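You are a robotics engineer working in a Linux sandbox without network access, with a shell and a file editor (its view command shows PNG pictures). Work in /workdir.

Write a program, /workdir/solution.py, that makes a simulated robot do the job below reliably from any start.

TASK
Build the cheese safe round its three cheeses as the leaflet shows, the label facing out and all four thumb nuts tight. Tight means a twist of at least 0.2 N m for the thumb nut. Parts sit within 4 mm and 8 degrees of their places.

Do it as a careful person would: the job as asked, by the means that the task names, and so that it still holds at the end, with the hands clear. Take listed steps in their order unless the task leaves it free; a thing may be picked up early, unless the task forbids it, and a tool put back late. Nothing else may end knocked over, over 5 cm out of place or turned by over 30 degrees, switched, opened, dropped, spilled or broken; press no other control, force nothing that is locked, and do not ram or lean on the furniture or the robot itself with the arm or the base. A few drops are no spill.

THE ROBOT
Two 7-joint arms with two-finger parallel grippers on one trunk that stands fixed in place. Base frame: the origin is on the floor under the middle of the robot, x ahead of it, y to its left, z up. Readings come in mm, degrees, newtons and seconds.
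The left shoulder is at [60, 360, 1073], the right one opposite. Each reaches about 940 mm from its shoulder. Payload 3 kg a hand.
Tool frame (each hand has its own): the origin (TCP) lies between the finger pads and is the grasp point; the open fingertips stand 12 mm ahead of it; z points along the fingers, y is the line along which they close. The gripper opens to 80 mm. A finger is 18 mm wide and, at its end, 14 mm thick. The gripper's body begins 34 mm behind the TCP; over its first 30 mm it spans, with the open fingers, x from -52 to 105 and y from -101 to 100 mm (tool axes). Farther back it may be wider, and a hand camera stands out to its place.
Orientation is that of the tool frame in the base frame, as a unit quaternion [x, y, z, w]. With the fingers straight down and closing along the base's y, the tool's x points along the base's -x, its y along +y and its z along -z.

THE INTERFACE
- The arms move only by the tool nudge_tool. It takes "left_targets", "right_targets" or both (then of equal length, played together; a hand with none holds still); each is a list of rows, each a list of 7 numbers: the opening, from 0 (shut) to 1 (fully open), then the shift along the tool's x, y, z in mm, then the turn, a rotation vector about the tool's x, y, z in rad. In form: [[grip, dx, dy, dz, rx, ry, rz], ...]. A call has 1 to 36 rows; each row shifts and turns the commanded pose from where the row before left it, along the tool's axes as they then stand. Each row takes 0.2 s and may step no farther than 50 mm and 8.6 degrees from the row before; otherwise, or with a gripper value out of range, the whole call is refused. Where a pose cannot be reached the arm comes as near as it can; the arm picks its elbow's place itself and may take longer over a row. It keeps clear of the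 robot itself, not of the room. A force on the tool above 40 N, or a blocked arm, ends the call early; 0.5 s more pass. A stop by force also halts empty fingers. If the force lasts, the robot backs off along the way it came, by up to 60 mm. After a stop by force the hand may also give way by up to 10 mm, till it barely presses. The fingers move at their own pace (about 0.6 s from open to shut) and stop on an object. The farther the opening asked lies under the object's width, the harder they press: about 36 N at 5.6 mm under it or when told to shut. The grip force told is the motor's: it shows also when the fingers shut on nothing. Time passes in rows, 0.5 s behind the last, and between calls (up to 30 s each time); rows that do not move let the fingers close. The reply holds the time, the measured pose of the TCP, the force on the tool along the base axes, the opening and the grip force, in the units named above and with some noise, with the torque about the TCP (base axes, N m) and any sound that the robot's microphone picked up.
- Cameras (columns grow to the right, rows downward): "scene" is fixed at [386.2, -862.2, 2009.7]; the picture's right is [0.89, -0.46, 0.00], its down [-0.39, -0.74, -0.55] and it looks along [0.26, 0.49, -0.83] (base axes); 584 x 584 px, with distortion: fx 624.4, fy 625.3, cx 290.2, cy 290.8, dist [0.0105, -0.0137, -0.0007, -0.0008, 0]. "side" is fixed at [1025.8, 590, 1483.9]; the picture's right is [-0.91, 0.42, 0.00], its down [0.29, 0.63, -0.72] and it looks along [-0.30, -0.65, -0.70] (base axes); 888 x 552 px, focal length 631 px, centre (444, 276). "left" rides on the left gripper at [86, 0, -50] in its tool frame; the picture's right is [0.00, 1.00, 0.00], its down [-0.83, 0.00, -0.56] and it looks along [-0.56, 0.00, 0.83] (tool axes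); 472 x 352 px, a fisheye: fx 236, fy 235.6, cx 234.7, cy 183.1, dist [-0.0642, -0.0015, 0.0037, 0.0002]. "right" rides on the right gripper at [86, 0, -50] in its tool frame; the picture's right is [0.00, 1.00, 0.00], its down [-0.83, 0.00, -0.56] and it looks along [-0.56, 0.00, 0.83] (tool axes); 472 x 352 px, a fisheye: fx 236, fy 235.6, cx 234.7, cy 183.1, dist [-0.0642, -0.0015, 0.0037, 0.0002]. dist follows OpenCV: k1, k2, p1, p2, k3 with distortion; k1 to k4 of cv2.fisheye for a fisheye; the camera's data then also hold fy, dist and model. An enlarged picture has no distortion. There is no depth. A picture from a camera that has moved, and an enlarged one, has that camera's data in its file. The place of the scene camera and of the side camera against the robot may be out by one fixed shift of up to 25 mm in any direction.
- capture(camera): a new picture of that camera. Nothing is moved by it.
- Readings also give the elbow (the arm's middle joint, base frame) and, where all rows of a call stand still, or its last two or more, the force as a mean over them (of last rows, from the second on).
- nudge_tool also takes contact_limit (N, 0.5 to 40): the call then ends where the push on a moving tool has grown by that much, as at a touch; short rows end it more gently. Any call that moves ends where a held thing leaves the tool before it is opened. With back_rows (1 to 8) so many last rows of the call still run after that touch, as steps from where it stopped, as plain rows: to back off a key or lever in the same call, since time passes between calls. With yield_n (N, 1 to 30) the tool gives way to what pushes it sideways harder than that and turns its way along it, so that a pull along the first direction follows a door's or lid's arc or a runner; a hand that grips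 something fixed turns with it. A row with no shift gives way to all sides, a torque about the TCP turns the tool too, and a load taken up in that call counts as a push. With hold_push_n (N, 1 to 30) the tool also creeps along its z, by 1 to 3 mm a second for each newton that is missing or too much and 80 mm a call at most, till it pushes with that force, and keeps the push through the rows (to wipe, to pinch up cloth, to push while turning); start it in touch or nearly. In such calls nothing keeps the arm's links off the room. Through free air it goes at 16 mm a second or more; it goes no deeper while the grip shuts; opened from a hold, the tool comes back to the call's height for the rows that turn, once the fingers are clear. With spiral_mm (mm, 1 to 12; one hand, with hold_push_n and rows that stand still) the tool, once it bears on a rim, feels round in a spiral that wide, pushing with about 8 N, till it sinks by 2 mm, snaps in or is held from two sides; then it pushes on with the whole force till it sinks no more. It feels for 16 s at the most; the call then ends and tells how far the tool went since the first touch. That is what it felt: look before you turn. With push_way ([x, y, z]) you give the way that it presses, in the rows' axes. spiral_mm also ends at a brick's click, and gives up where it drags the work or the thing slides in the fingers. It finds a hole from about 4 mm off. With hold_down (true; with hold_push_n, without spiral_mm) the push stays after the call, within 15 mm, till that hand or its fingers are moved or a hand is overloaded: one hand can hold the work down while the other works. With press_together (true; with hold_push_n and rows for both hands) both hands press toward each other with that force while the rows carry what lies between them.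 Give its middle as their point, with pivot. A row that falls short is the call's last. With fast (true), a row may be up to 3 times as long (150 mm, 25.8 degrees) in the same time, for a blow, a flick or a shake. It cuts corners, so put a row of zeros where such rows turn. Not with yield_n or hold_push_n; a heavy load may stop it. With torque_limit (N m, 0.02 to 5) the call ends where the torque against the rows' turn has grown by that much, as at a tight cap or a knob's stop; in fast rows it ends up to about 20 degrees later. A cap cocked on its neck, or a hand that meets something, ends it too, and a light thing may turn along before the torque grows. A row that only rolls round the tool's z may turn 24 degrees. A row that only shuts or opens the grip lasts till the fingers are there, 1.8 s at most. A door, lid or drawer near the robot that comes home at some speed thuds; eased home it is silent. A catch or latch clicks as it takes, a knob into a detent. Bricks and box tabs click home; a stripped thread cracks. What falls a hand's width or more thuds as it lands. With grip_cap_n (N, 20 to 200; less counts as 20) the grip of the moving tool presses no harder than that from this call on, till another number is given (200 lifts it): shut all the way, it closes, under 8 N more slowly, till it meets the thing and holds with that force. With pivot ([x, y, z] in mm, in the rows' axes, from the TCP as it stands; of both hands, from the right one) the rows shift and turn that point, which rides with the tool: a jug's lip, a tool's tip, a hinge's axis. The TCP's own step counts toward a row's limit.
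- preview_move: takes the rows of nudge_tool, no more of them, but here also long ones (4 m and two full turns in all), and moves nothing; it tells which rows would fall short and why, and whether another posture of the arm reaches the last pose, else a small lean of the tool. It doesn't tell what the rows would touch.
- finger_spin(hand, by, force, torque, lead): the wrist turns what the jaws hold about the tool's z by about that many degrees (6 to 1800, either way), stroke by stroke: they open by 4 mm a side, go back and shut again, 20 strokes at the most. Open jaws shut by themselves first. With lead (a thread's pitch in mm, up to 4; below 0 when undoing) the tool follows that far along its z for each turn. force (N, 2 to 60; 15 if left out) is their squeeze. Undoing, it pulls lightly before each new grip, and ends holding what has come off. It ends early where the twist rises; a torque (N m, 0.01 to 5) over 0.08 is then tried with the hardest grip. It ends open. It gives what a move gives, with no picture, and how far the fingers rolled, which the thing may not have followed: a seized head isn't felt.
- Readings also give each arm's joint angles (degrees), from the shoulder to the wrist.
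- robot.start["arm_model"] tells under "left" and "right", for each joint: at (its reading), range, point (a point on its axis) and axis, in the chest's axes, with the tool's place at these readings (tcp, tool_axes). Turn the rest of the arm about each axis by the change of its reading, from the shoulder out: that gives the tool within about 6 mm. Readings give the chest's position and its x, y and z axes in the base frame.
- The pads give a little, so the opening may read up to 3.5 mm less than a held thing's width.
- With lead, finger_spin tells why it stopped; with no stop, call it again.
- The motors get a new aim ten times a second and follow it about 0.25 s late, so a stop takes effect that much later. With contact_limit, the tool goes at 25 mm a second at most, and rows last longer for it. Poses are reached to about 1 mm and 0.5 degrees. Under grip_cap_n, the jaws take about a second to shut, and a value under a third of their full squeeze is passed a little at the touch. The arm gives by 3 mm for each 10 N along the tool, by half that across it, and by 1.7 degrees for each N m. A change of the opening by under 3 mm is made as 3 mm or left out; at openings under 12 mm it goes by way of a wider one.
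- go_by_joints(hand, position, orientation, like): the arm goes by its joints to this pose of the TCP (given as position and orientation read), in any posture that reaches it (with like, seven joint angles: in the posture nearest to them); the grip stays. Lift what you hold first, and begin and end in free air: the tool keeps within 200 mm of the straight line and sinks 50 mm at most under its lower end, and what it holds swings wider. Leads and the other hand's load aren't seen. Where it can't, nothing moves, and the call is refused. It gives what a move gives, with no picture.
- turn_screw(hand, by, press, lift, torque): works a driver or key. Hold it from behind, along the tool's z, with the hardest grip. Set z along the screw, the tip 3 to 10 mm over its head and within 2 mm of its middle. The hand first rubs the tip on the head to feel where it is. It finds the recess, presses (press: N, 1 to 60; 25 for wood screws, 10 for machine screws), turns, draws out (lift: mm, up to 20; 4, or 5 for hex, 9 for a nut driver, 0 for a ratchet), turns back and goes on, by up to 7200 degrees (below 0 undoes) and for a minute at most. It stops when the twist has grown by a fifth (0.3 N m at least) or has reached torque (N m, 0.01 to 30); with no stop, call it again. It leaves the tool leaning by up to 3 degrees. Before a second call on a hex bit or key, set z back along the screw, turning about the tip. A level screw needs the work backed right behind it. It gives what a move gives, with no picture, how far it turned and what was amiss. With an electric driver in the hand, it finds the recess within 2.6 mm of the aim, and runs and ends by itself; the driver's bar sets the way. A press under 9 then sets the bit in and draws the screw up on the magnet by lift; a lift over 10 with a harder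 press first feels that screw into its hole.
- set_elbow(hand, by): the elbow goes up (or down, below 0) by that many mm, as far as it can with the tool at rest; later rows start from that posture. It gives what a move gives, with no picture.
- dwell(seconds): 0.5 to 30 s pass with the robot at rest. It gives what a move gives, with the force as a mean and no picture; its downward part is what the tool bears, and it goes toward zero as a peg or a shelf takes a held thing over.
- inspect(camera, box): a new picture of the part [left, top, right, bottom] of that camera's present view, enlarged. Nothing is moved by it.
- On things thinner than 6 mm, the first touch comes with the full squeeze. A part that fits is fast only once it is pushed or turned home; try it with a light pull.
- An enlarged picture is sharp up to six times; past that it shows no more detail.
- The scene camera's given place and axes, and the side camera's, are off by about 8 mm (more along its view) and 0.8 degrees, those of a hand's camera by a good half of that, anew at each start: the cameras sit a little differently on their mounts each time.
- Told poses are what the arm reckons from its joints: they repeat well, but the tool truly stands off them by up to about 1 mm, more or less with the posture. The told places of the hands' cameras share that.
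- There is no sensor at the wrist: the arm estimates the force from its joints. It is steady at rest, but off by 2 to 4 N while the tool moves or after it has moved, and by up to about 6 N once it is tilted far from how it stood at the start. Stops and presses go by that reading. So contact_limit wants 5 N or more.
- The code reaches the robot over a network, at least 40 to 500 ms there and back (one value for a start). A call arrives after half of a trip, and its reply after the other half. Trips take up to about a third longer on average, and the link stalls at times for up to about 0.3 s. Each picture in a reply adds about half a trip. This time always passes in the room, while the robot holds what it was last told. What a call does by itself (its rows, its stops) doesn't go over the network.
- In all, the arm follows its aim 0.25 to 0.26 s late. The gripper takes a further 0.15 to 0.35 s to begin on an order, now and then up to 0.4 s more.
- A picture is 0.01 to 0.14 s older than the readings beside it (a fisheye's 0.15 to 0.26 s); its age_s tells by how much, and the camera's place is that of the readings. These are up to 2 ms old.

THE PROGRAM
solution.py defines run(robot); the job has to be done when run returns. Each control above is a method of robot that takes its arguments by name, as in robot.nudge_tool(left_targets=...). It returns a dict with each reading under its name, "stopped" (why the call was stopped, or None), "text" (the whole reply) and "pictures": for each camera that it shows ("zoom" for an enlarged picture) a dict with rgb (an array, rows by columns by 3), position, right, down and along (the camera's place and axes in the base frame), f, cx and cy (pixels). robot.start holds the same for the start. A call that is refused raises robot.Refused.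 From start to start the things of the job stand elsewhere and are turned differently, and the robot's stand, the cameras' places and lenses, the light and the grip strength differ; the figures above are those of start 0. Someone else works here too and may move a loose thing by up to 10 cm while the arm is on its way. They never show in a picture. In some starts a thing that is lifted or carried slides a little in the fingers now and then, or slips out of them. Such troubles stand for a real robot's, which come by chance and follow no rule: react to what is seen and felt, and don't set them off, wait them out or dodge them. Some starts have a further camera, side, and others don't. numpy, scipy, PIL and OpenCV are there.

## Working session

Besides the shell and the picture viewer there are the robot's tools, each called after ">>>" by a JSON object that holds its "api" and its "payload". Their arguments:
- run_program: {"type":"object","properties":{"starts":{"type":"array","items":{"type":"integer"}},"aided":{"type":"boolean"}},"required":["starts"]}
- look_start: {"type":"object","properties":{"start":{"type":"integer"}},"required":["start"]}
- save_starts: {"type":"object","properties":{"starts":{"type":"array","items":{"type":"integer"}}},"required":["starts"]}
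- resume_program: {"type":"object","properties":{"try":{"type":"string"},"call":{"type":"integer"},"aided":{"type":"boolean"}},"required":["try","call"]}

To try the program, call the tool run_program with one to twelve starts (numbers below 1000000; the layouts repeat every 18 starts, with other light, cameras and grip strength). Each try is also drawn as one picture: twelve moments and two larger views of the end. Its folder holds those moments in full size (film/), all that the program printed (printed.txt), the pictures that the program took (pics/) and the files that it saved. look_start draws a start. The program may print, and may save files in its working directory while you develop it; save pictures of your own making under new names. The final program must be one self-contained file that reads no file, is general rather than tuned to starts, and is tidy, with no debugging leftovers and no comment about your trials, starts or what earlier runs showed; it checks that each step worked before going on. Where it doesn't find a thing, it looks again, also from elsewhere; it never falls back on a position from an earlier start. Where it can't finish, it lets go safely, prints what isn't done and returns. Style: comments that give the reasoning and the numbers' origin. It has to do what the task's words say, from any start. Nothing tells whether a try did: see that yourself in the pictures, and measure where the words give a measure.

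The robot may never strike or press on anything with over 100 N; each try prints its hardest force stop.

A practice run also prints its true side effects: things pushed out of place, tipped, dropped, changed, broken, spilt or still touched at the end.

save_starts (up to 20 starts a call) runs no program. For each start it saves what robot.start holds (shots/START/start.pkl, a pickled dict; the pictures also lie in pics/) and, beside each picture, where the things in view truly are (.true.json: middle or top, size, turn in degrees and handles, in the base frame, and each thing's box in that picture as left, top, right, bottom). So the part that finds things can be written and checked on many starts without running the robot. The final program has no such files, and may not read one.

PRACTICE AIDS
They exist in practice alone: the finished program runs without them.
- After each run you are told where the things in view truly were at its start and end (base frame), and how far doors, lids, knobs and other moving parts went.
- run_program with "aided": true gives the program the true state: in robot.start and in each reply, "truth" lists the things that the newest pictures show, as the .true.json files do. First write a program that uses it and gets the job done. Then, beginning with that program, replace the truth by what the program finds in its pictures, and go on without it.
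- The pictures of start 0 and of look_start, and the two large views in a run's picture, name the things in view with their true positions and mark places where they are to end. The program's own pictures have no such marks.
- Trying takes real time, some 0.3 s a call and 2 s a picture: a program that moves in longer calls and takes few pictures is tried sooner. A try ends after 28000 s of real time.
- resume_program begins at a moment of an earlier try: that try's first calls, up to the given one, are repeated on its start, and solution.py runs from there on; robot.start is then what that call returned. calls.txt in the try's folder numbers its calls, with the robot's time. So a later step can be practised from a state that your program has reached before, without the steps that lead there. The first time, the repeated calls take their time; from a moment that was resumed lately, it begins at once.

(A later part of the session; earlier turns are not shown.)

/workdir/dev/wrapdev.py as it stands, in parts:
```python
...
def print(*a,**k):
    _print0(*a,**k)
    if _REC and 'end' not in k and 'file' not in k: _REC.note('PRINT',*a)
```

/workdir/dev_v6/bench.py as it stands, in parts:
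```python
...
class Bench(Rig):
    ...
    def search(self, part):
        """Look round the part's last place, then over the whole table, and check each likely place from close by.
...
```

```bash
cd /workdir; dev/lg 021_start43 14 15 170 | head -45; dev/lg 021_start43 13 14 170 | grep -n "PRINT\|INJECT\|STOP\|hold_push\|make_out close" | head -40
```

```text
[568 1357] ===== 14 short panel
[569 1359] play l2 [ 639.9 470. 1019.4 180. -0.11 -0.11] w30.4 g0.0 F[-0.4 -0.8 0.1] 
[572 1367] play l9 [724.8 171.9 900. 180.18 -35.06 0.18] w19.3 g0.1 F[ 0. -2.6 -0.1] r13 [ 630. -540.4 1019.9 179.77 0. -0.23] w19.3 g0.1 F[1.4 1.1 0.8] 
[573 1367] fit short panel sup 0.85 d [ 4.32 -0.71 -0.12 -0.02 -0.04 -0. ] at [807.46 171.2 747.74 -0.12 0.04]
[574 1369] play l1 [738.5 171.9 887.5 180.13 -35.02 0.04] w19.3 g0.1 F[-2.6 -2.4 0.2] 
[575 1371] play l7 [754.4 170.5 863.8 179.68 -35.02 0.14] w19.3 g0.0 F[-1.1 -1. 1.1] CL7 
[576 1373] play l1 [754.3 170.6 863.8 179.68 -35.02 0.14] w6.5 g42.2 F[-1. -1. 0.8] 
[577 1375] play l8 [754.7 170.8 895.3 179.68 -35.02 0.14] w6.5 g42.3 F[-0.4 -2.3 0.2] CL10 
[579 1382] play l27 [739.8 -46.8 885.1 90.28 -34.74 0.09] w6.5 g41.8 F[ 0.3 1.8 -1.9] 
[580 1384] play l6 [739.8 -47.4 865.7 90.28 -34.74 0.09] w6.5 g41.7 F[ 0.3 -0.2 -1.1] CL7 
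[581 1387] play r10 [ 714.7 -184.8 938.2 205.41 -0.16 -0.2 ] w19.3 g0.1 F[ 0.2 0.3 -0.5] 
[583 1390] play r10 [ 739.7 -121.1 908.6 270.16 0.08 -0.08] w19.3 g0.1 F[ 0.9 0.8 -0.4] 
[584 1390] fit short panel sup 0.72 d [-4.34 0.27 0.23 -0.07 0.23 0.08] at [740.12 -95.64 749.64 -89.69 0.5 ]
[585 1392] play r1 [ 740.2 -133.2 889.1 270.65 -0.57 -0.08] w19.3 g0.0 F[ 1. 1.1 -1.3] 
[586 1394] play r6 [ 741. -133.2 864.5 270.08 -0.57 -0.08] w19.3 g0.0 F[1. 1.3 0.7] CL7 
[587 1395] play r1 [ 740.7 -133.1 864.5 270.32 -0.73 -0.08] w6.5 g42.0 F[-0.7 1.1 0.7] 
[588 1396] play l1 [740.4 -47.1 865.5 89.94 -34.82 0.06] w19.3 g0.0 F[ 0.5 1.1 -1.9] 
[589 1398] play l2 [740. -21.8 902.5 89.85 -34.9 -0.22] w19.3 g0.1 F[-0.1 1.9 -0.8] 
[591 1402] play l17 [ 639.9 470.7 1018.8 180.11 0. 0.23] w19.3 g0.0 F[-1.2 -0.8 0.7] 
[592 1408] play r22 [ 641.5 -303. 1035.9 178.74 -0.12 0.11] w6.5 g41.8 F[ 1. 1.6 -0.4] 
[592 1408] INJECT lean short panel -1
[593 1408] play r1 [ 641.6 -302.9 1035.6 178.74 -0.16 3.9 ] w6.5 g41.7 F[ 0.2 1.3 -0.1] 
[594 1410] play r3 [ 641.4 -303.2 1035.8 178.74 0.07 4.24] w30.4 g0.0 F[0.4 0.9 0.5] thud, thud
[594 1410] PRINT Starting the step again: the held thing left the tool (injected).
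[595 1411] play l2 [ 639.9 470.5 1018.8 180. -0. 0.23] w19.3 g0.0 F[-0.9 -0.9 0.7] r2 [ 641.4 -303.1 1035.8 178.74 0.07 4.24] w30.4 g0.0 F[0.4 0.9 0.5] thud
[596 1413] play r1 [ 641.4 -303.2 1035.8 178.74 0.07 4.36] w19.3 g0.0 F[0.4 0.8 0.5] 
[597 1416] play r10 [ 641.3 -302.9 1081.4 178.74 0.07 4.36] w19.3 g0.1 F[ 0.4 0.1 -1.2] CL12 
[598 1418] play r8 [ 645.4 -270.3 1090.5 129.43 0.04 -0.36] w79.6 g0.0 F[ 1.7 0.3 -0.3] 
[600 1422] play r14 [ 644.7 -345.7 1090.3 229.8 -0.1 0.05] w79.6 g0.0 F[1.4 1.7 0.4] 
[602 1426] play r14 [ 720.6 -332.5 1069.3 329.98 -0.19 -0.17] w79.6 g0.0 F[0.6 0.1 0.4] 
[603 1426] make_out wide short panel sup 0.00 middle [ 745.5 -471.88 817.5 ] yaw 89 tilt 0 up [0. 0. 1.]
[603 1426] make_out wide short panel sup 0.00 middle [ 745.5 -409.88 817.5 ] yaw 89 tilt 0 up [0. 0. 1.]
[603 1426] make_out wide short panel sup 0.00 middle [ 759.5 -417.88 801.5 ] yaw 89 tilt 0 up [0. 0. 1.]
[603 1426] make_out wide short panel sup 0.11 middle [ 717.06 -244.45 801.62] yaw 84 tilt 0 up [ 0. -0. 1.]
[603 1426] make_out wide short panel sup 0.00 middle [ 677.06 -312.42 982.24] yaw 179 tilt 0 up [0. 0. 1.]
[603 1426] make_out wide short panel sup 0.00 middle [ 757.5 -477.88 801.5 ] yaw 89 tilt 0 up [0. 0. 1.]
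[603 1426] make_out wide short panel sup 0.36 middle [ 644.84 -438.47 837.74] yaw 93 tilt 23 up [ 0.34 -0.18 0.92]
[603 1426] make_out wide short panel sup 0.08 middle [ 831.28 -456.54 819.76] yaw 157 tilt 26 up [-0.44 -0.08 0.9 ]
[603 1426] make_out wide short panel sup 0.00 middle [ 769.5 -447.88 961.5 ] yaw 177 tilt 0 up [0. 0. 1.]
[603 1426] make_out wide short panel sup 0.00 middle [ 775.5 -387.88 961.5 ] yaw 89 tilt 0 up [0. 0. 1.]
[603 1426] make_out wide short panel sup 0.31 middle [ 576.04 -486.68 837.68] yaw -0 tilt 21 up [0.35 0.07 0.93]
[603 1426] make_out wide short panel sup 0.51 middle [ 553.27 -368.4 816.02] yaw 92 tilt 21 up [-0.35 0.1 0.93]
[604 1458] play r6 [ 593.7 -397.4 1025.2 323.89 -0. 0. ] w79.6 g0.0 F[ 0.5 0. -0.3] 
[606 1463] play r16 [ 517.8 -402.9 945.9 224.05 -0.06 0.15] w79.6 g0.1 F[ 1.5 -0.7 -0.3] 
[608 1467] play r14 [ 525.4 -326.7 1026.1 124.05 -0.1 -0.05] w79.6 g0.0 F[ 1.1 -0.2 -1.8] 
21:[354 853] INJECT lean short panel 1
24:[356 855] PRINT Starting the step again: the held thing left the tool (injected).
35:[371 884] make_out close short panel sup 0.92 middle [ 661.78 -622.49 761.92] yaw 178 tilt 106 up [-0.01 0.96 -0.28]
38:[374 904] STOP
40:[376 916] play r48 [ 825. -570.3 758.8 188.38 -0.34 0.03] w79.8 g0.1 F[ 1.9 -2.4 9.4] {'hold_push_n': 12, 'push_way': [0.0013900180702349127, -0.001438018694243025, 0.999
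44:[379 922] PRINT Starting the step again: the right arm ended 6 mm and 0 degrees off its aim.
53:[392 945] make_out close short panel sup 0.95 middle [ 860.74 -563.62 743.94] yaw 120 tilt 90 up [ 0. 1. -0.01]
56:[395 959] STOP
58:[396 960] play r2 [ 817.2 -579. 758.6 179.89 -0.11 -0.11] w3.8 g0.0 F[0. 0.3 8.5] {'hold_push_n': 12, 'push_way': [-0.0019899462714506712, 0.002009945731465251, 0.9999960
68:[410 987] make_out close short panel sup 0.95 middle [ 862.09 -552.92 744.03] yaw 120 tilt 90 up [ 0. 1. -0.01]
71:[413 1005] STOP
73:[414 1007] play r5 [ 829.2 -541.8 758.8 329.73 0.52 0.26] w4.8 g1.1 F[ 0.3 -2.8 10.7] {'hold_push_n': 12, 'push_way': [-0.0008865753874264396, 0.004384845764901421, 0.999
84:[429 1032] make_out close short panel sup 0.94 middle [ 873.12 -515.48 743.93] yaw 120 tilt 90 up [ 0. 1. -0.01]
100:[446 1076] STOP
102:[448 1087] play r48 [712.8 -13.5 758.8 359.66 0.34 0.12] w3.3 g0.0 F[ 5.9 -2.8 11. ] {'hold_push_n': 12, 'push_way': [-0.0020039879760721446, -0.0019959880240718562, 0.99
112:[462 1111] make_out close short panel sup 0.90 middle [759.73 -45.2 744.51] yaw 120 tilt 90 up [ 0. 1. -0.]
154:[507 1233] STOP
156:[508 1238] play r21 [631. 1.9 758.7 319.25 -0.25 0.03] w79.6 g0.1 F[ 2.1 0.6 12.9] {'hold_push_n': 12, 'push_way': [0.0017296021914959563, -0.0010037691330993875, 0.99999
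168:[525 1273] make_out close short panel sup 0.91 middle [591.72 37.07 744.33] yaw -41 tilt 90 up [-0. 1. 0.01]
```

```bash
cd /workdir; dev/lg 021_start55 17 18 170 | awk '{print}' | grep -v "w33\|g2[0-9]\.\|w25" | head -70
```

```text
[500 927] ===== 17 nut 1
[501 931] play r12 [594.5 -27.8 798.8 255.05 -0.09 0.07] w38.0 g0.1 F[0.6 1.2 0.6] 
[502 931] fit nut sup 0.94 d [-0.11 0.27 0.08 0. 0. 0. ] at [595.23 -27.24 739.86 0. 0. ]
[503 932] play r1 [595.6 -27. 774.6 255.05 -0.09 0.07] w38.0 g0.0 F[ 1.8 0.1 -0.8] 
[504 934] play r5 [595.7 -27.5 754.6 255.05 -0.09 0.07] w38.0 g0.0 F[ 1.8 0.9 -0.6] CL7 
[509 945] hold nut sup 0.99 d(tool) [ 0. 0.1 -0.9 -0. -0. -0. ] at [-0.5 0.1 13.63 -0. -0.16 -0. ]
[510 945] fit roof sup 0.80 d [ 0.79 -0.27 -0.14 -0.06 0.04 -0.2 ] at [ 692.51 -440.64 883.86 -96.93 0.07]
[514 950] fit rod end sup 1.00 d [-0.85 0.68 0. -0. -0. 0. ] at [ 751.2 -542.5 905.86 -96.93 0. ]
[519 969] play r15 [ 751.8 -542.2 912.3 350.48 0.11 0.01] w24.8 g6.2 F[ 3.2 0.5 -0.7] {'grip_cap_n': 32} 
[520 973] play r15 [ 751.4 -543. 911.4 70.46 0.23 0.12] w24.1 g4.6 F[-0.2 3. -0.9] 
[521 982] play r15 [ 751.2 -542.4 914. 350.24 0.24 -0.09] w24.8 g5.1 F[ 2.8 0.2 -1.3] {'grip_cap_n': 32} 
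[522 987] play r15 [ 751.9 -542.8 912.9 70.05 0.03 -0.16] w24.1 g3.7 F[ 1. 0.7 -0.1] 
[523 992] play r15 [ 752.1 -542.4 914.5 350.36 -0.09 -0.24] w24.8 g5.8 F[-0.5 -1.1 0. ] {'grip_cap_n': 32} 
[524 997] play r15 [ 751.6 -542.5 912.2 70.37 0.09 -0.07] w24.1 g3.8 F[2.6 1. 1.6] 
[525 1007] play r15 [ 751.6 -542.4 913.5 350.24 0.11 0.01] w24.8 g5.2 F[0.8 0.8 0.2] {'grip_cap_n': 32} 
[526 1010] play r15 [ 751.6 -542.9 911.6 70.3 0.23 0.12] w24.1 g4.2 F[ 1.4 0.7 -0.3] 
[527 1020] play r15 [ 750.9 -542.4 912.1 350.13 -0.22 -0.13] w24.8 g5.6 F[ 1.3 0.6 -0.5] {'grip_cap_n': 32} 
[528 1024] play r15 [ 751.5 -543. 910.8 70.21 -0.25 0.04] w24.1 g3.7 F[ 2.4 0.6 -0.1] 
[529 1034] play r15 [ 752.2 -542.7 911.8 350.13 0.13 -0.22] w24.8 g5.8 F[ 6.2 -2.4 1.1] {'grip_cap_n': 32} 
[530 1038] play r15 [ 751.6 -542.7 910. 70.05 0.19 -0.13] w24.1 g3.8 F[ 1.5 -0.7 -0.4] 
[531 1047] play r15 [ 751.7 -542.3 910.7 350.36 -0.46 -0.04] w24.8 g5.1 F[ 0.6 -1.9 -0.5] {'grip_cap_n': 32} 
[532 1051] play r15 [ 751.8 -542.5 909.3 70.3 -0.19 0.13] w24.8 g6.0 F[ 3.3 1.1 -0.2] 
[546 1084] play r1 [ 751.8 -542.6 909. 326.28 0.11 0.03] w32.5 g0.0 F[ 1.1 -0.2 -0.6] 
[556 1100] play r1 [ 751.6 -542.3 908.9 308.05 0.1 0.05] w38.0 g0.1 F[ 1.7 0.8 -0.4] 
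[557 1101] play r2 [ 751.1 -542.1 954.4 308.05 0.1 0.05] w38.0 g0.2 F[ 0.3 -0.4 -0.7] 
[558 1101] fit roof sup 0.66 d [ 3.27 1.3 0.16 0.16 0.05 -0.36] at [ 693.28 -443.92 884.16 -97.29 0.17]
[559 1101] fit nut sup 0.97 d [-4.14 0.28 0.06 -0. -0. 0. ] at [ 751.89 -542.89 894.22 -97.29 0. ]
[560 1101] fit roof sup 0.73 d [-0.11 -0.38 0.04 0.22 0.09 0.02] at [ 693.34 -443.69 884.04 -97.27 0.24]
[561 1104] play r8 [ 751.1 -542.5 1064.2 257.98 -0.09 0.07] w38.0 g0.0 F[ 1.7 -1.2 0. ] 
[562 1104] fit nut sup 0.95 d [-3.83 -0.27 -0.01 -0. 0. 0. ] at [ 751.56 -542.8 894.03 -97.27 0. ]
[563 1104] fit roof sup 0.91 d [-2.42 -1.04 -0.23 -0.03 -0.07 0.16] at [ 693.19 -441.01 883.77 -97.11 0.08]
[563 1104] PRINT Starting the step again: the nut doesn't sit right.
[564 1106] play l2 [ 640.1 470.5 1020. 179.89 -0.11 0.23] w19.3 g0.1 F[ 0.7 -0.1 -1. ] r2 [ 751. -542.6 1064. 258.07 -0.09 0.07] w38.0 g0.1 F[ 1.7 -1.2 0. ] 
[565 1108] play r8 [ 752. -542.7 953.8 203.07 -0.07 -0.34] w38.0 g0.0 F[1.4 1.3 0.4] 
[566 1108] fit nut sup 0.91 d [-0.64 0.33 0.09 0. 0. 0. ] at [ 751.97 -542.21 894.13 -97.27 0. ]
[567 1110] play r1 [ 752. -542.3 929.7 202.6 -0.2 0.16] w38.0 g0.0 F[ 1.3 1.4 -0.4] 
[568 1112] play r6 [ 751.9 -542.6 908.8 202.6 -0.07 0.25] w38.0 g0.0 F[1.4 1.4 1.3] CL7 
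[570 1117] play r10 [ 751.9 -542.6 909.4 350.36 0.09 0.24] w24.8 g5.0 F[ 2.1 1. -0.3] {'grip_cap_n': 32} 
[571 1120] play r15 [ 752.1 -542.6 908.4 70.37 0.16 0.03] w24.1 g4.1 F[ 2.1 -1.4 -0.8] 
[572 1130] play r15 [ 751.9 -542.9 908.4 350.24 -0.22 -0.13] w24.6 g5.1 F[ 3.3 -1.5 0. ] {'grip_cap_n': 32} 
[573 1133] play r15 [ 751.8 -542.9 908.4 70.37 -0.03 0.16] w24.1 g4.3 F[ 0. -2.6 -0.7] 
[574 1138] play r15 [ 752. -543.8 908.9 350.24 0.01 -0.11] w24.8 g5.4 F[ 2.4 -0.8 -0.2] {'grip_cap_n': 32} 
[575 1142] play r15 [ 751.8 -542.8 909.4 70.21 -0.03 0.16] w24.1 g4.2 F[ 1.3 -2.1 -0.6] 
[576 1151] play r15 [ 751.8 -543.6 909.3 350.24 0.25 -0.21] w24.8 g5.3 F[ 2.7 -1.4 -1.7] {'grip_cap_n': 32} 
[577 1154] play r15 [ 752.6 -541.7 909.3 70.05 -0. 0. ] w24.1 g4.3 F[ 2.1 -1.1 0.2] 
[578 1164] play r15 [ 752.3 -543.4 908.3 350.24 0.24 -0.09] w24.8 g5.0 F[ 2. -2.4 -2. ] {'grip_cap_n': 32} 
[579 1168] play r15 [ 752.5 -542.1 908.4 70.21 0.16 0.03] w24.1 g4.2 F[ 0.7 2.3 -3.3] 
[580 1172] play r15 [ 752.2 -543.8 908.5 350.48 0.02 -0.23] w24.8 g5.5 F[ 3. -1.9 -1.7] {'grip_cap_n': 32} 
[581 1176] play r15 [ 752.3 -542.2 908.9 70.21 0.2 0.28] w24.1 g4.4 F[ 0.8 2.7 -0.3] 
[582 1185] play r15 [ 752.1 -543.7 908.4 350.13 -0.1 -0.12] w24.8 g5.4 F[ 2.3 -0.8 -1.4] {'grip_cap_n': 32} 
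[583 1189] play r15 [ 752.2 -542.8 908.6 70.05 -0.25 0.04] w24.1 g4.1 F[ 0.5 -1.3 -1.4] 
[584 1198] play r15 [ 752.1 -544. 908.4 350.24 0.34 0.03] w24.8 g5.7 F[ 2.4 -2.9 -2.3] {'grip_cap_n': 32} 
[585 1202] play r15 [ 752. -542.9 909. 70.21 -0. 0. ] w24.1 g4.2 F[ 0.6 -2.8 0.1] 
[597 1233] play r1 [ 752. -543. 908.3 332.71 0.14 -0.08] w38.2 g0.1 F[ 1.2 -0.1 -1. ] 
[598 1234] play r2 [ 751.2 -542.8 954.3 332.71 0.25 -0.06] w38.2 g0.0 F[ 2.2 2.6 -0.1] 
[599 1234] fit roof sup 0.90 d [ 0.63 2.42 0.66 -0.21 0.03 -0.93] at [ 695.42 -442.1 884.66 -98.04 0.21]
[600 1234] fit nut sup 0.93 d [-2.07 1.37 0.09 0. 0. 0. ] at [ 752.57 -543.97 894.75 -98.04 0. ]
```

```bash
cd /workdir; cat > /tmp/tw.py <<'E'
import re,sys,glob
for d in sys.argv[1:]:
    L=[l for l in open(f'/workdir/runs/{d}/log.txt') if l.startswith('[')]
    out=[];cur=None;prev=None
    for l in L:
        m=re.search(r'===== (\d+) nut',l)
        if m: cur=[]; out.append(cur)
        if cur is None or ' play ' not in l: continue
        m=re.search(r'play r(\d+) .* w([\d.]+) g([\d.]+) F.*M\[([^\]]*)\]',l)
        if not m: continue
        n,w,g,M=int(m[1]),float(m[2]),float(m[3]),float(m[4].split()[2])
        if prev and n==1 and w>32 and prev[0] in(5,6) and prev[2]>10: cur.append(round(prev[3]-M,2))
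        prev=(n,w,g,M)
    print(d,out)
E
python3 /tmp/tw.py 021_start5{3,4,5,6,7,8}
```

```text
021_start53 [[0.08, 0.03, 0.22], [0.06, 0.11, 0.31], [0.14, 0.2, 0.17, 0.15, -0.03, 0.11, 0.31], [0.0, -0.09, 0.03, 0.2]]
021_start54 [[0.01, 0.06, 0.11, 0.16, 0.14, -0.05, 0.17, 0.22], [-0.03, 0.18, -0.03, -0.12, 0.16, 0.12, 0.22], [0.16, 0.23], [0.22]]
021_start55 [[-0.03, 0.14, 0.13, 0.09, 0.05, 0.0, 0.2, 0.05, 0.15, 0.24], [0.19, 0.2], [0.1, 0.11, 0.2], [-0.05, 0.16, 0.07, -0.01, 0.13, 0.08, 0.04, 0.26]]
021_start56 [[0.18, 0.19, 0.09, 0.08, -0.03, 0.25], [0.26], [0.02, 0.14, 0.06, 0.12, -0.03, -0.19, 0.22], [0.03, 0.26]]
021_start57 [[0.15, 0.16, 0.06, 0.06, 0.06, 0.0, 0.19, 0.08, 0.0, 0.23], [-0.03, 0.14, 0.27], [0.05, -0.15, 0.2], [-0.09, 0.25]]
021_start58 [[-0.3, 0.26], [0.16, 0.1, 0.04, 0.14, 0.1, 0.06, 0.06, 0.04, 0.19, 0.04, -0.02, 0.23], [0.08, 0.1, 0.21], [0.05, 0.07, 0.06, 0.13, 0.24]]
```

```bash
cd /workdir; cat dev/x3.py; cat dev/x2.py | head -60; ls runs | cut -d_ -f1 | uniq -c; tail -c 5000 runs/014_start22/printed.txt | cut -c1-400
```

```text
def EXTRA(b,S):
    if S not in ONLY: return
    arm=b.right; R=b.robot; N=R.note; nut=b.in_work
    N('===== 21 extra')
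    g=nut_grips()[0]; yaw=arm.easy_yaw(nut.place)+100
    b.travel(arm,tool_pose(*nut.place[:2],nut.place[2]+60,yaw),38); b.reach_round(arm,tool_pose(*nut.place[:2],nut.place[2]+15,yaw),g)
    if S==ONLY[0]:
        for tq in (.25,.4):
            r=R.finger_spin(hand='right',by=90,force=15,torque=tq,lead=1.0); arm.read(r)
            N('SPIN',tq,r['stopped'],arm.stance(arm.pose),{k:v for k,v in r.items() if k[:4] not in ('left','ches','text','pict','righ')})
    else:
        b.set_opening(arm,0)
        for k in range(14):
            b.play({arm:arm.roll(1.5)+arm.still(2)})
        for k in range(4):
            b.play({arm:arm.roll(10,2)+arm.still(2)})
    b.set_opening(arm,38); b.lift(arm,40)
def EXTRA(b):
    arm=b.right; R=b.robot; base=b.base; N=R.note
    key=int(round(R.start['left_position'][0]*10)); 
    off={5571:0.0}.get(key,None)
    import os,re
    S=int(re.search(r'start(\d+)',os.getcwd()).group(1)) if 'start' in os.getcwd() else key
    off=[0,0.8,1.5,2.2,0,1.0][S%6]; N('S',S,os.getcwd(),'off',off)
    def roll(deg,dz=0): 
        n=int(np.ceil(abs(deg)/23.9)); return [[arm.opening/80,0,0,dz/n,0,0,float(np.radians(deg/n))]]*n
    nut=min(b.all_of('nut'),key=lambda p:np.linalg.norm(p.place-arm.shoulder))
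    y0=arm.easy_yaw(nut.place)
    side=Part('nut',nut.pose,shape=RodEnd(rounds=[(0,0,[(12.3,1),(12.3,12)])],spacing=.7))
    views=[]
    for yaw in (y0-90,y0,y0+90):
        b.travel(arm,tool_pose(*nut.place[:2],TABLE+59,yaw),38); views.append(b.enlarged(arm,apply(nut.pose,nut.shape.skin),8))
        if len(views)==1: b.look(arm,[nut]); side.pose=nut.pose
    for vs in (views[:2],views[1:],views): fit(vs,{side:STANDING_ROUND},[],3)
    fit(views,{nut:spread(10,10,3,.1,.1,.01)},[],3)
    nut.pose=placed(*side.place[:2],TABLE,y0+90); g=Grip(tool_pose(0,0,15,0),25,16)
    b.reach_round(arm,nut.pose@g.pose,g); b.close_on(arm,nut,g); N('held',_e(np.eye(4),nut.pose@turn('x',180)))
    b.enlarged(arm,apply(b.pose_of(nut),nut.shape.skin),6)
    b.lift(arm,15)
    rod=min(RODS,key=lambda r:np.linalg.norm(apply(base.pose,(*r,0))-arm.shoulder))
    tip=Part('rod end',base.pose@shift(*rod,ROD_TOP)); y0=arm.easy_yaw(tip.place)
    for it in range(2):
        views=[]
        for yaw in (y0+45,y0+135):
            b.travel(arm,b.tool_for(arm,placed(*tip.place,yaw),22)); views.append(b.enlarged(arm,apply(tip.pose,tip.shape.skin),10))
        fit(views,{tip:STANDING_ROUND},[],6)
    b.enlarged(arm,apply(b.pose_of(nut),nut.shape.skin),6)
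    def rel(): return np.r_[b.pose_of(nut)[:3,3]-tip.place,arm.force]
    def probe(dx):
        T=placed(*tip.place,y0+135)@shift(0,dx)
        b.move({arm:[b.tool_for(arm,T,3)]},settle=1); f0=arm.force
        b.play({arm:arm.rows([b.tool_for(arm,T,-3)],1.0)+arm.still(3)}); N('PROBE',dx,rel(),arm.force-f0)
    if S%6>=4:
        for dx in (3,2.2,1.5,.8,0,-1.5,-2.2): probe(dx)
    probe(off)
    b.enlarged(arm,apply(b.pose_of(nut),nut.shape.skin),10)
    b.play({arm:roll(270)+arm.still(2)}); N('TURNED',rel())
    b.enlarged(arm,apply(b.pose_of(nut),nut.shape.skin),10)
    b.play({arm:arm.rows([raised(arm.aim,5)],1.0)+arm.still(3)}); N('PULLED',rel())
    b.play({arm:arm.rows([raised(arm.aim,-2.5)],1.0)+arm.still(3)}); N('BACK',rel())
    for k in range(5):
        arm.opening=33; rows=arm.still(1)+roll(-270); arm.opening=0; rows+=arm.still(1)
        b.play({arm:rows}); N('REGRIP',rel(),arm.width)
        if arm.width<20: break
        b.enlarged(arm,apply(b.pose_of(nut),nut.shape.skin),10)
        b.play({arm:roll(270)+arm.still(2)},torque_limit=0.3); N('TURNED',rel(),R.last.get('heard'))
        b.enlarged(arm,apply(b.pose_of(nut),nut.shape.skin),10)
        b.play({arm:arm.rows([raised(arm.aim,-.75)],1.0)})
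    arm.opening=38; b.play({arm:arm.still(1)}); b.lift(arm,25); b.enlarged(arm,apply(tip.pose,nut.shape.skin),14)
      1 002
      1 003
      1 004
      6 005
      1 006
     12 007
      2 008
      1 009
      1 010
      6 011
      6 012
      6 013
      6 014
      6 015
      4 016
     12 017
     12 018
     12 019
     12 020
     12 021
0 look round 19; 1 clear the roof out of the way 33; 2 bring the base within reach 0; 3 rack 23; 4 slide the base to the work place 17; 8 post 1 43; 9 post 2 54; 10 post 3 44; 11 post 4 52; 16 roof 30; Starting the step again: the nut doesn't come tight.
17 nut 1 165; Starting the step again: the nut doesn't come tight.
18 nut 2 183; Starting the step again: the nut doesn't sit right.
19 nut 3 141; 20 nut 4 103; DONE 938
```

```bash
cd /workdir; for s in 22 23; do awk '/===== 21 extra/{p=1} p' runs/014_start$s/log.txt | grep '^\[' | cut -c1-330 | head -28; done; grep -n "def \|SPIN\|N(" dev/x4.py | head -40
```

```text
[395 908] ===== 21 extra
[396 911] play r6 [ 607.8  -350.8   954.2   325.67    0.08    0.14] w37.6 g0.0 F[ 3.  -2.1  0.3] M[0.36 0.12 0.09]  
[397 912] play r1 [ 608.2  -350.3   929.6   326.28   -0.22   -0.07] w37.6 g0.2 F[ 3.3 -3.4 -0.1] M[ 0.44  0.27 -0.03]  
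[398 914] play r6 [ 608.   -351.3   908.8   326.03   -0.19   -0.18] w37.6 g0.0 F[ 2.1 -2.1  1.1] M[0.37 0.18 0.02] {'contact_limit': 7.0} 
[399 923] SPIN 0.25 None [ 607.8  -350.3   908.4   236.05   -0.      0.  ] {'stopped': None, 'clock': 922.9, 'fingers rolled': 90.0, 'strokes': 2}
[400 931] SPIN 0.4 None [ 607.9  -350.7   908.3   145.7    -0.22   -0.07] {'stopped': None, 'clock': 931.1, 'fingers rolled': 90.0, 'strokes': 2}
[401 932] play r1 [ 607.9  -350.7   908.3   145.7    -0.22   -0.07] w38.0 g0.0 F[ 1.3 -2.4  1.1] M[0.43 0.04 0.03]  
[402 933] play r2 [ 607.3  -350.6   948.2   145.7    -0.22   -0.07] w38.0 g0.1 F[ 1.7 -3.1 -1.8] M[ 0.25  0.12 -0.07]  
[403 934] play l1 [ 640.3  469.4 1020.8  180.    -0.     0. ] w39.1 g0.1 F[-0.7 -0.1 -0.1] M[ 0.04 -0.07 -0.07]  
[404 935] play l2 [ 640.4  470.4 1019.7  180.    -0.     0. ] w39.1 g0.2 F[-0.7  0.   0.2] M[ 0.03 -0.19 -0.01]  
[405 936] play r1 [ 607.3  -350.6   948.2   145.7    -0.22   -0.07] w38.0 g0.1 F[ 1.6 -2.9 -1.5] M[ 0.23  0.1  -0.09]  
[406 938] play r6 [ 631.6  -539.8  1020.9   180.34    0.23    0.11] w38.0 g0.1 F[ 0.8 -1.4  0.5] M[0.15 0.05 0.23]  
[406 938] PRINT DONE 938
[453 982] ===== 21 extra
[454 984] play r2 [ 620.4  -334.3   953.9   327.84    0.11    0.03] w37.8 g0.1 F[-1.4 -1.   0.6] M[ 0.18 -0.25 -0.27]  
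[455 984] play r1 [ 620.4  -333.5   928.8   327.26   -0.      0.  ] w37.8 g0.1 F[-0.4 -0.6  2.7] M[ 0.03 -0.12 -0.17]  
[456 986] play r5 [ 620.6  -334.    908.9   327.73   -0.11   -0.03] w37.8 g0.0 F[-0.1  0.1  3.8] M[-0.09 -0.2  -0.11] {'contact_limit': 7.0} 
[457 988] play r1 [ 620.5  -334.1   909.    327.84   -0.11   -0.03] w23.5 g43.2 F[-0.1 -0.2  3.7] M[ 0.08 -0.23 -0.03]  
[458 989] play r3 [ 620.5  -334.    909.    326.76   -0.11   -0.03] w23.7 g42.5 F[-0.4 -0.4  3.1] M[-0.16 -0.15  0.11]  
[459 990] play r3 [ 620.5  -334.    909.    325.34   -0.11   -0.03] w23.7 g42.9 F[-0.7  0.2  3.1] M[-0.3  -0.02  0.14]  
[460 992] play r3 [ 620.5  -334.    909.    323.89   -0.      0.  ] w23.7 g43.0 F[-1.   0.5  3.3] M[-0.36  0.03  0.23]  
[461 993] play r3 [ 620.5  -334.    909.    322.44   -0.      0.  ] w23.7 g42.9 F[-1.   0.5  2.6] M[-0.13 -0.29  0.3 ]  
[462 994] play r3 [ 620.5  -334.    909.    320.74   -0.      0.  ] w23.7 g43.3 F[ 0.1 -0.1  3.1] M[-0.27  0.04  0.14]  
[463 996] play r3 [ 620.4  -333.9   909.    319.14   -0.      0.  ] w23.9 g42.8 F[0.6 0.6 2.7] M[-0.08 -0.15  0.19]  
[464 997] play r3 [ 620.4  -333.9   909.    317.69   -0.      0.  ] w23.9 g43.0 F[1.1 0.3 2.4] M[-0.22  0.03  0.05]  
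[465 998] play r3 [ 620.4 -333.8  909.   316.1   -0.     0. ] w24.1 g42.6 F[-0.3 -0.2  2.3] M[-0.14 -0.07  0.03]  
[466 1000] play r3 [ 620.3  -333.8   909.    314.57   -0.      0.  ] w24.1 g42.9 F[ 0.7 -0.1  2.4] M[-0.03 -0.11  0.15]  
[467 1001] play r3 [ 620.3  -333.8   909.    312.97   -0.      0.  ] w24.1 g43.0 F[0.3 0.3 2.5] M[-0.06 -0.12  0.1 ]  
[468 1002] play r3 [ 620.3  -333.7   909.    311.33   -0.      0.  ] w24.1 g43.3 F[0.3 1.2 1.5] M[-0.27  0.05  0.04]  
[469 1004] play r3 [ 620.3  -333.7   909.    309.95    0.1     0.05] w24.1 g43.5 F[-1.3  0.7  1.8] M[-0.06 -0.18 -0.07]  
[470 1005] play r3 [ 620.3  -333.7   909.    308.56    0.1     0.05] w24.1 g43.1 F[-0.6  0.5  2.1] M[-0.06 -0.09  0.12]  
[471 1006] play r3 [ 620.3  -333.7   909.    307.02    0.1     0.05] w24.1 g42.7 F[-0.2  0.2  2.3] M[ 0.02 -0.07  0.02]  
[472 1008] play r7 [ 620.5  -333.8   909.    297.07    0.1     0.06] w23.5 g43.0 F[ 0.3 -0.6  1.6] M[ 0.24 -0.03  0.04]  
[473 1010] play r7 [ 620.6  -333.8   909.    287.09   -0.      0.  ] w23.9 g43.4 F[-0.2 -1.5  2.2] M[0.16 0.24 0.12]  
[474 1012] play r7 [ 620.6  -333.8   909.    276.65   -0.      0.  ] w24.1 g42.6 F[ 0.7 -0.7  0.1] M[ 0.17 -0.02 -0.02]  
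[475 1015] play r7 [ 620.6 -334.   909.   267.    -0.     0. ] w23.5 g42.9 F[ 0.1 -1.5  1.6] M[ 0.18  0.07 -0.15]  
[476 1016] play r1 [ 620.6  -334.    909.    266.51   -0.      0.  ] w37.6 g0.0 F[-0.3 -1.5  1.6] M[ 0.23 -0.07 -0.24]  
[477 1017] play r2 [ 620.4  -333.9   949.1   266.51   -0.      0.  ] w37.6 g0.1 F[ 0.9 -2.2 -1.6] M[ 0.32 -0.11 -0.18]  
[478 1018] play l1 [ 642.4   471.3  1017.7   179.77    0.11    0.11] w37.8 g0.0 F[ 1.6  0.6 -0.4] M[-0.18  0.18  0.2 ]  
[479 1019] play l2 [ 640.2   469.9  1019.6   179.77    0.11    0.11] w37.8 g0.0 F[ 1.9  0.5 -0.3] M[-0.09  0.19  0.19]  
[480 1020] play r1 [ 620.6  -333.8   948.9   266.51   -0.      0.  ] w37.6 g0.1 F[ 0.8 -2.2 -1.5] M[ 0.31 -0.12 -0.18]  
4:def _things(R):
7:def _tr(R,kind,near,skip=()):
10:def _s(t): return t and {k:v for k,v in t.items() if k not in('box','size','name')}
11:def _extra(r): return {k:v for k,v in r.items() if k[:4] not in ('left','ches','text','pict','righ','trut')}
12:def nuts(b,S):
14:    def look(tag=''):
17:        N('T',tag,'toolyaw %.1f'%arm.stance(arm.pose)[3],'z %.1f'%arm.pose[2,3],'Mz',M[2],'w',arm.width,'g',arm.squeeze,_s(t),o and o['yaw'])
19:    def back(nut,shut,to=STROKE/2):
22:    def roll(nut,deg,step,still=0):
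25:    def probe(nut):
32:    def spin(nut,**k):
33:        r=R.finger_spin(hand='right',lead=1.0,**k); arm.read(r); N('SPIN',k,_extra(r),r['text'][:400].replace('\n',' ')); arm.opening=arm.width; look('spun')
36:        N('=====',21+i,'proto',proto)
38:        if i==0: N('TRUTHKEYS',type(R.last.get('truth')),str(R.last.get('truth'))[:600])
66:def _drop(b,arm,part,spot,height,tilt=0,way=(30,0,20)):
75:    kind=part.kind; b.leave(arm); arm.opening=60.; b.play({arm:arm.rows([frame(way)@arm.aim],8.)+arm.still(3)}); N('DROP',kind,spot,height,tilt)
78:        p=np.r_[spot,TABLE]; b.travel(arm,b.lookout(arm,tool_pose(*spot,1010,arm.easy_yaw(p)+tw)@shift(50))); b.picture(arm); t=_tr(R,kind,p,others) or t; N('T far',kind,_s(t))
87:        b.travel(arm,arm.within_reach(P,10)); b.enlarged(arm,c+corners((-r,-r,-10),(r,r,10)),10); t=_tr(R,kind,c,others) or t; N('T near',kind,_s(t))
89:def drops(b,S):
94:        N('=====',21+i,kind)
98:        except Mishap as e: N('MISHAP',e); b.recover()
99:def panels(b,S):
102:        N('=====',21+i,kind)
109:            p=np.r_[spot,TABLE]; b.travel(arm,b.lookout(arm,tool_pose(*spot,1010,arm.easy_yaw(p)+tw)@shift(50))); b.picture(arm); t=_tr(R,kind,p,others) or t; N('T far',kind,_s(t))
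114:        b.travel(arm,raised(G,70),26.); b.enlarged(arm,apply(panel.pose,panel.shape.skin),10); N('T near',_s(_tr(R,kind,c,others)))
115:        b.move({arm:[raised(G,4)]}); b.feel(arm,raised(G,-22),6.,1.0); N('TOUCH tip z',arm.pose[2,3]-12); b.enlarged(arm,apply(arm.pose,corners((-25,-25,0),(25,25,14))),5)
117:        def T(tag): b.picture(arm); N('T',tag,'w',arm.width,_s(_tr(R,kind,arm.pose[:3,3],others)))
124:                N('stop',b.play({arm:arm.rows([tool_pose(620,-100,TABLE+150,270,0,lean)],25.,6.)+arm.still(2)}),arm.joints); T('lean%d'%lean)
128:    N('===== 25 reach')
132:            N('stop',b.play({arm:arm.rows([tool_pose(*st)],35.)+arm.still(1)}),arm.joints)
136:                N('stop',round(yw-e),tilt,b.play({arm:arm.rows([tool_pose(680,y,1000,yw,tilt)],35.)+arm.still(1)}),arm.joints)
138:def EXTRA(b,S):
```

```bash
cd /workdir; sed -n 12,65p dev/x4.py; for d in runs/015_*; do grep -c "proto" $d/log.txt; done
```

```text
def nuts(b,S):
    arm=b.right; R=b.robot; N=R.note
    def look(tag=''):
        M=np.array(R.last['right_moment']); R.inspect(camera='right',box=[190,130,280,220])
        t=_tr(R,'nut',arm.pose[:3,3]); o=_tr(R,'roof',arm.pose[:3,3])
        N('T',tag,'toolyaw %.1f'%arm.stance(arm.pose)[3],'z %.1f'%arm.pose[2,3],'Mz',M[2],'w',arm.width,'g',arm.squeeze,_s(t),o and o['yaw'])
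        return t['yaw'] if t else None
    def back(nut,shut,to=STROKE/2):
        arm.opening=33.; up=tool_pose(*arm.aim[:2,3],nut.place[2]+NUT_HOLD,yaw_of(arm.aim))
        rows=arm.still(1)+arm.rows([up],5.)+arm.roll(arm.twist(arm.aim)-to); arm.opening=shut; b.play({arm:rows+arm.still(1)})
    def roll(nut,deg,step,still=0):
        seated=b.base.place[2]+EAVES+ROOF; lead=min(deg/360,nut.place[2]-seated)
        b.play({arm:arm.rows([raised(arm.aim,-lead)],1.)+arm.roll(deg,step)+arm.still(still)}); nut.pose=raised(nut.pose,-lead)
    def probe(nut):
        back(nut,0.); look('probe')
        for k in range(3):
            for j in range(3): roll(nut,2,2,2); look('+2')
            b.set_opening(arm,33); look('open'); b.set_opening(arm,0); look('shut')
        for j in range(3): roll(nut,20,4,2); look('+20')
        b.set_opening(arm,33); look('open')
    def spin(nut,**k):
        r=R.finger_spin(hand='right',lead=1.0,**k); arm.read(r); N('SPIN',k,_extra(r),r['text'][:400].replace('\n',' ')); arm.opening=arm.width; look('spun')
        nut.pose=shift(*nut.place[:2],max(arm.pose[2,3]-NUT_HOLD,b.base.place[2]+EAVES+ROOF)); return r
    for i,proto in enumerate({21:'13',23:'42'}[S]):
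        N('=====',21+i,'proto',proto)
        nut=b.start_nut(RODS[i]); b.leave(arm); look('started')
        if i==0: N('TRUTHKEYS',type(R.last.get('truth')),str(R.last.get('truth'))[:600])
        if proto in '13':
            for k in range(7): back(nut,22.); roll(nut,STROKE,23.9); look('stroke')
        if proto=='1':
            done=0
            for k in range(4):
                back(nut,22.); y=look('back')
                for j in range(7):
                    roll(nut,40,10,2); y2=look('+40')
                    done+=abs(wrap(y-y2))<25; y=y2
                    if done>1: break
                if done>1: break
            probe(nut)
        if proto=='3':
            for k in range(3):
                r=spin(nut,by=500,force=15,torque=.3)
                if r['fingers rolled']<490: break
            probe(nut)
        if proto=='4':
            for k in range(11): back(nut,0.); roll(nut,STROKE,23.9,2); look('stroke')
            probe(nut)
        if proto=='2':
            for k in range(4): back(nut,22.); roll(nut,STROKE,23.9); look('stroke')
            for k in range(2):
                r=spin(nut,by=1500,force=25,torque=.25)
                if r['fingers rolled']<1490: break
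            probe(nut)
        b.let_go(arm); b.check_base(arm); nut.seat=shift(*RODS[i],EAVES+ROOF); b.look(arm,[nut])
0
0
2
2
0
0
```

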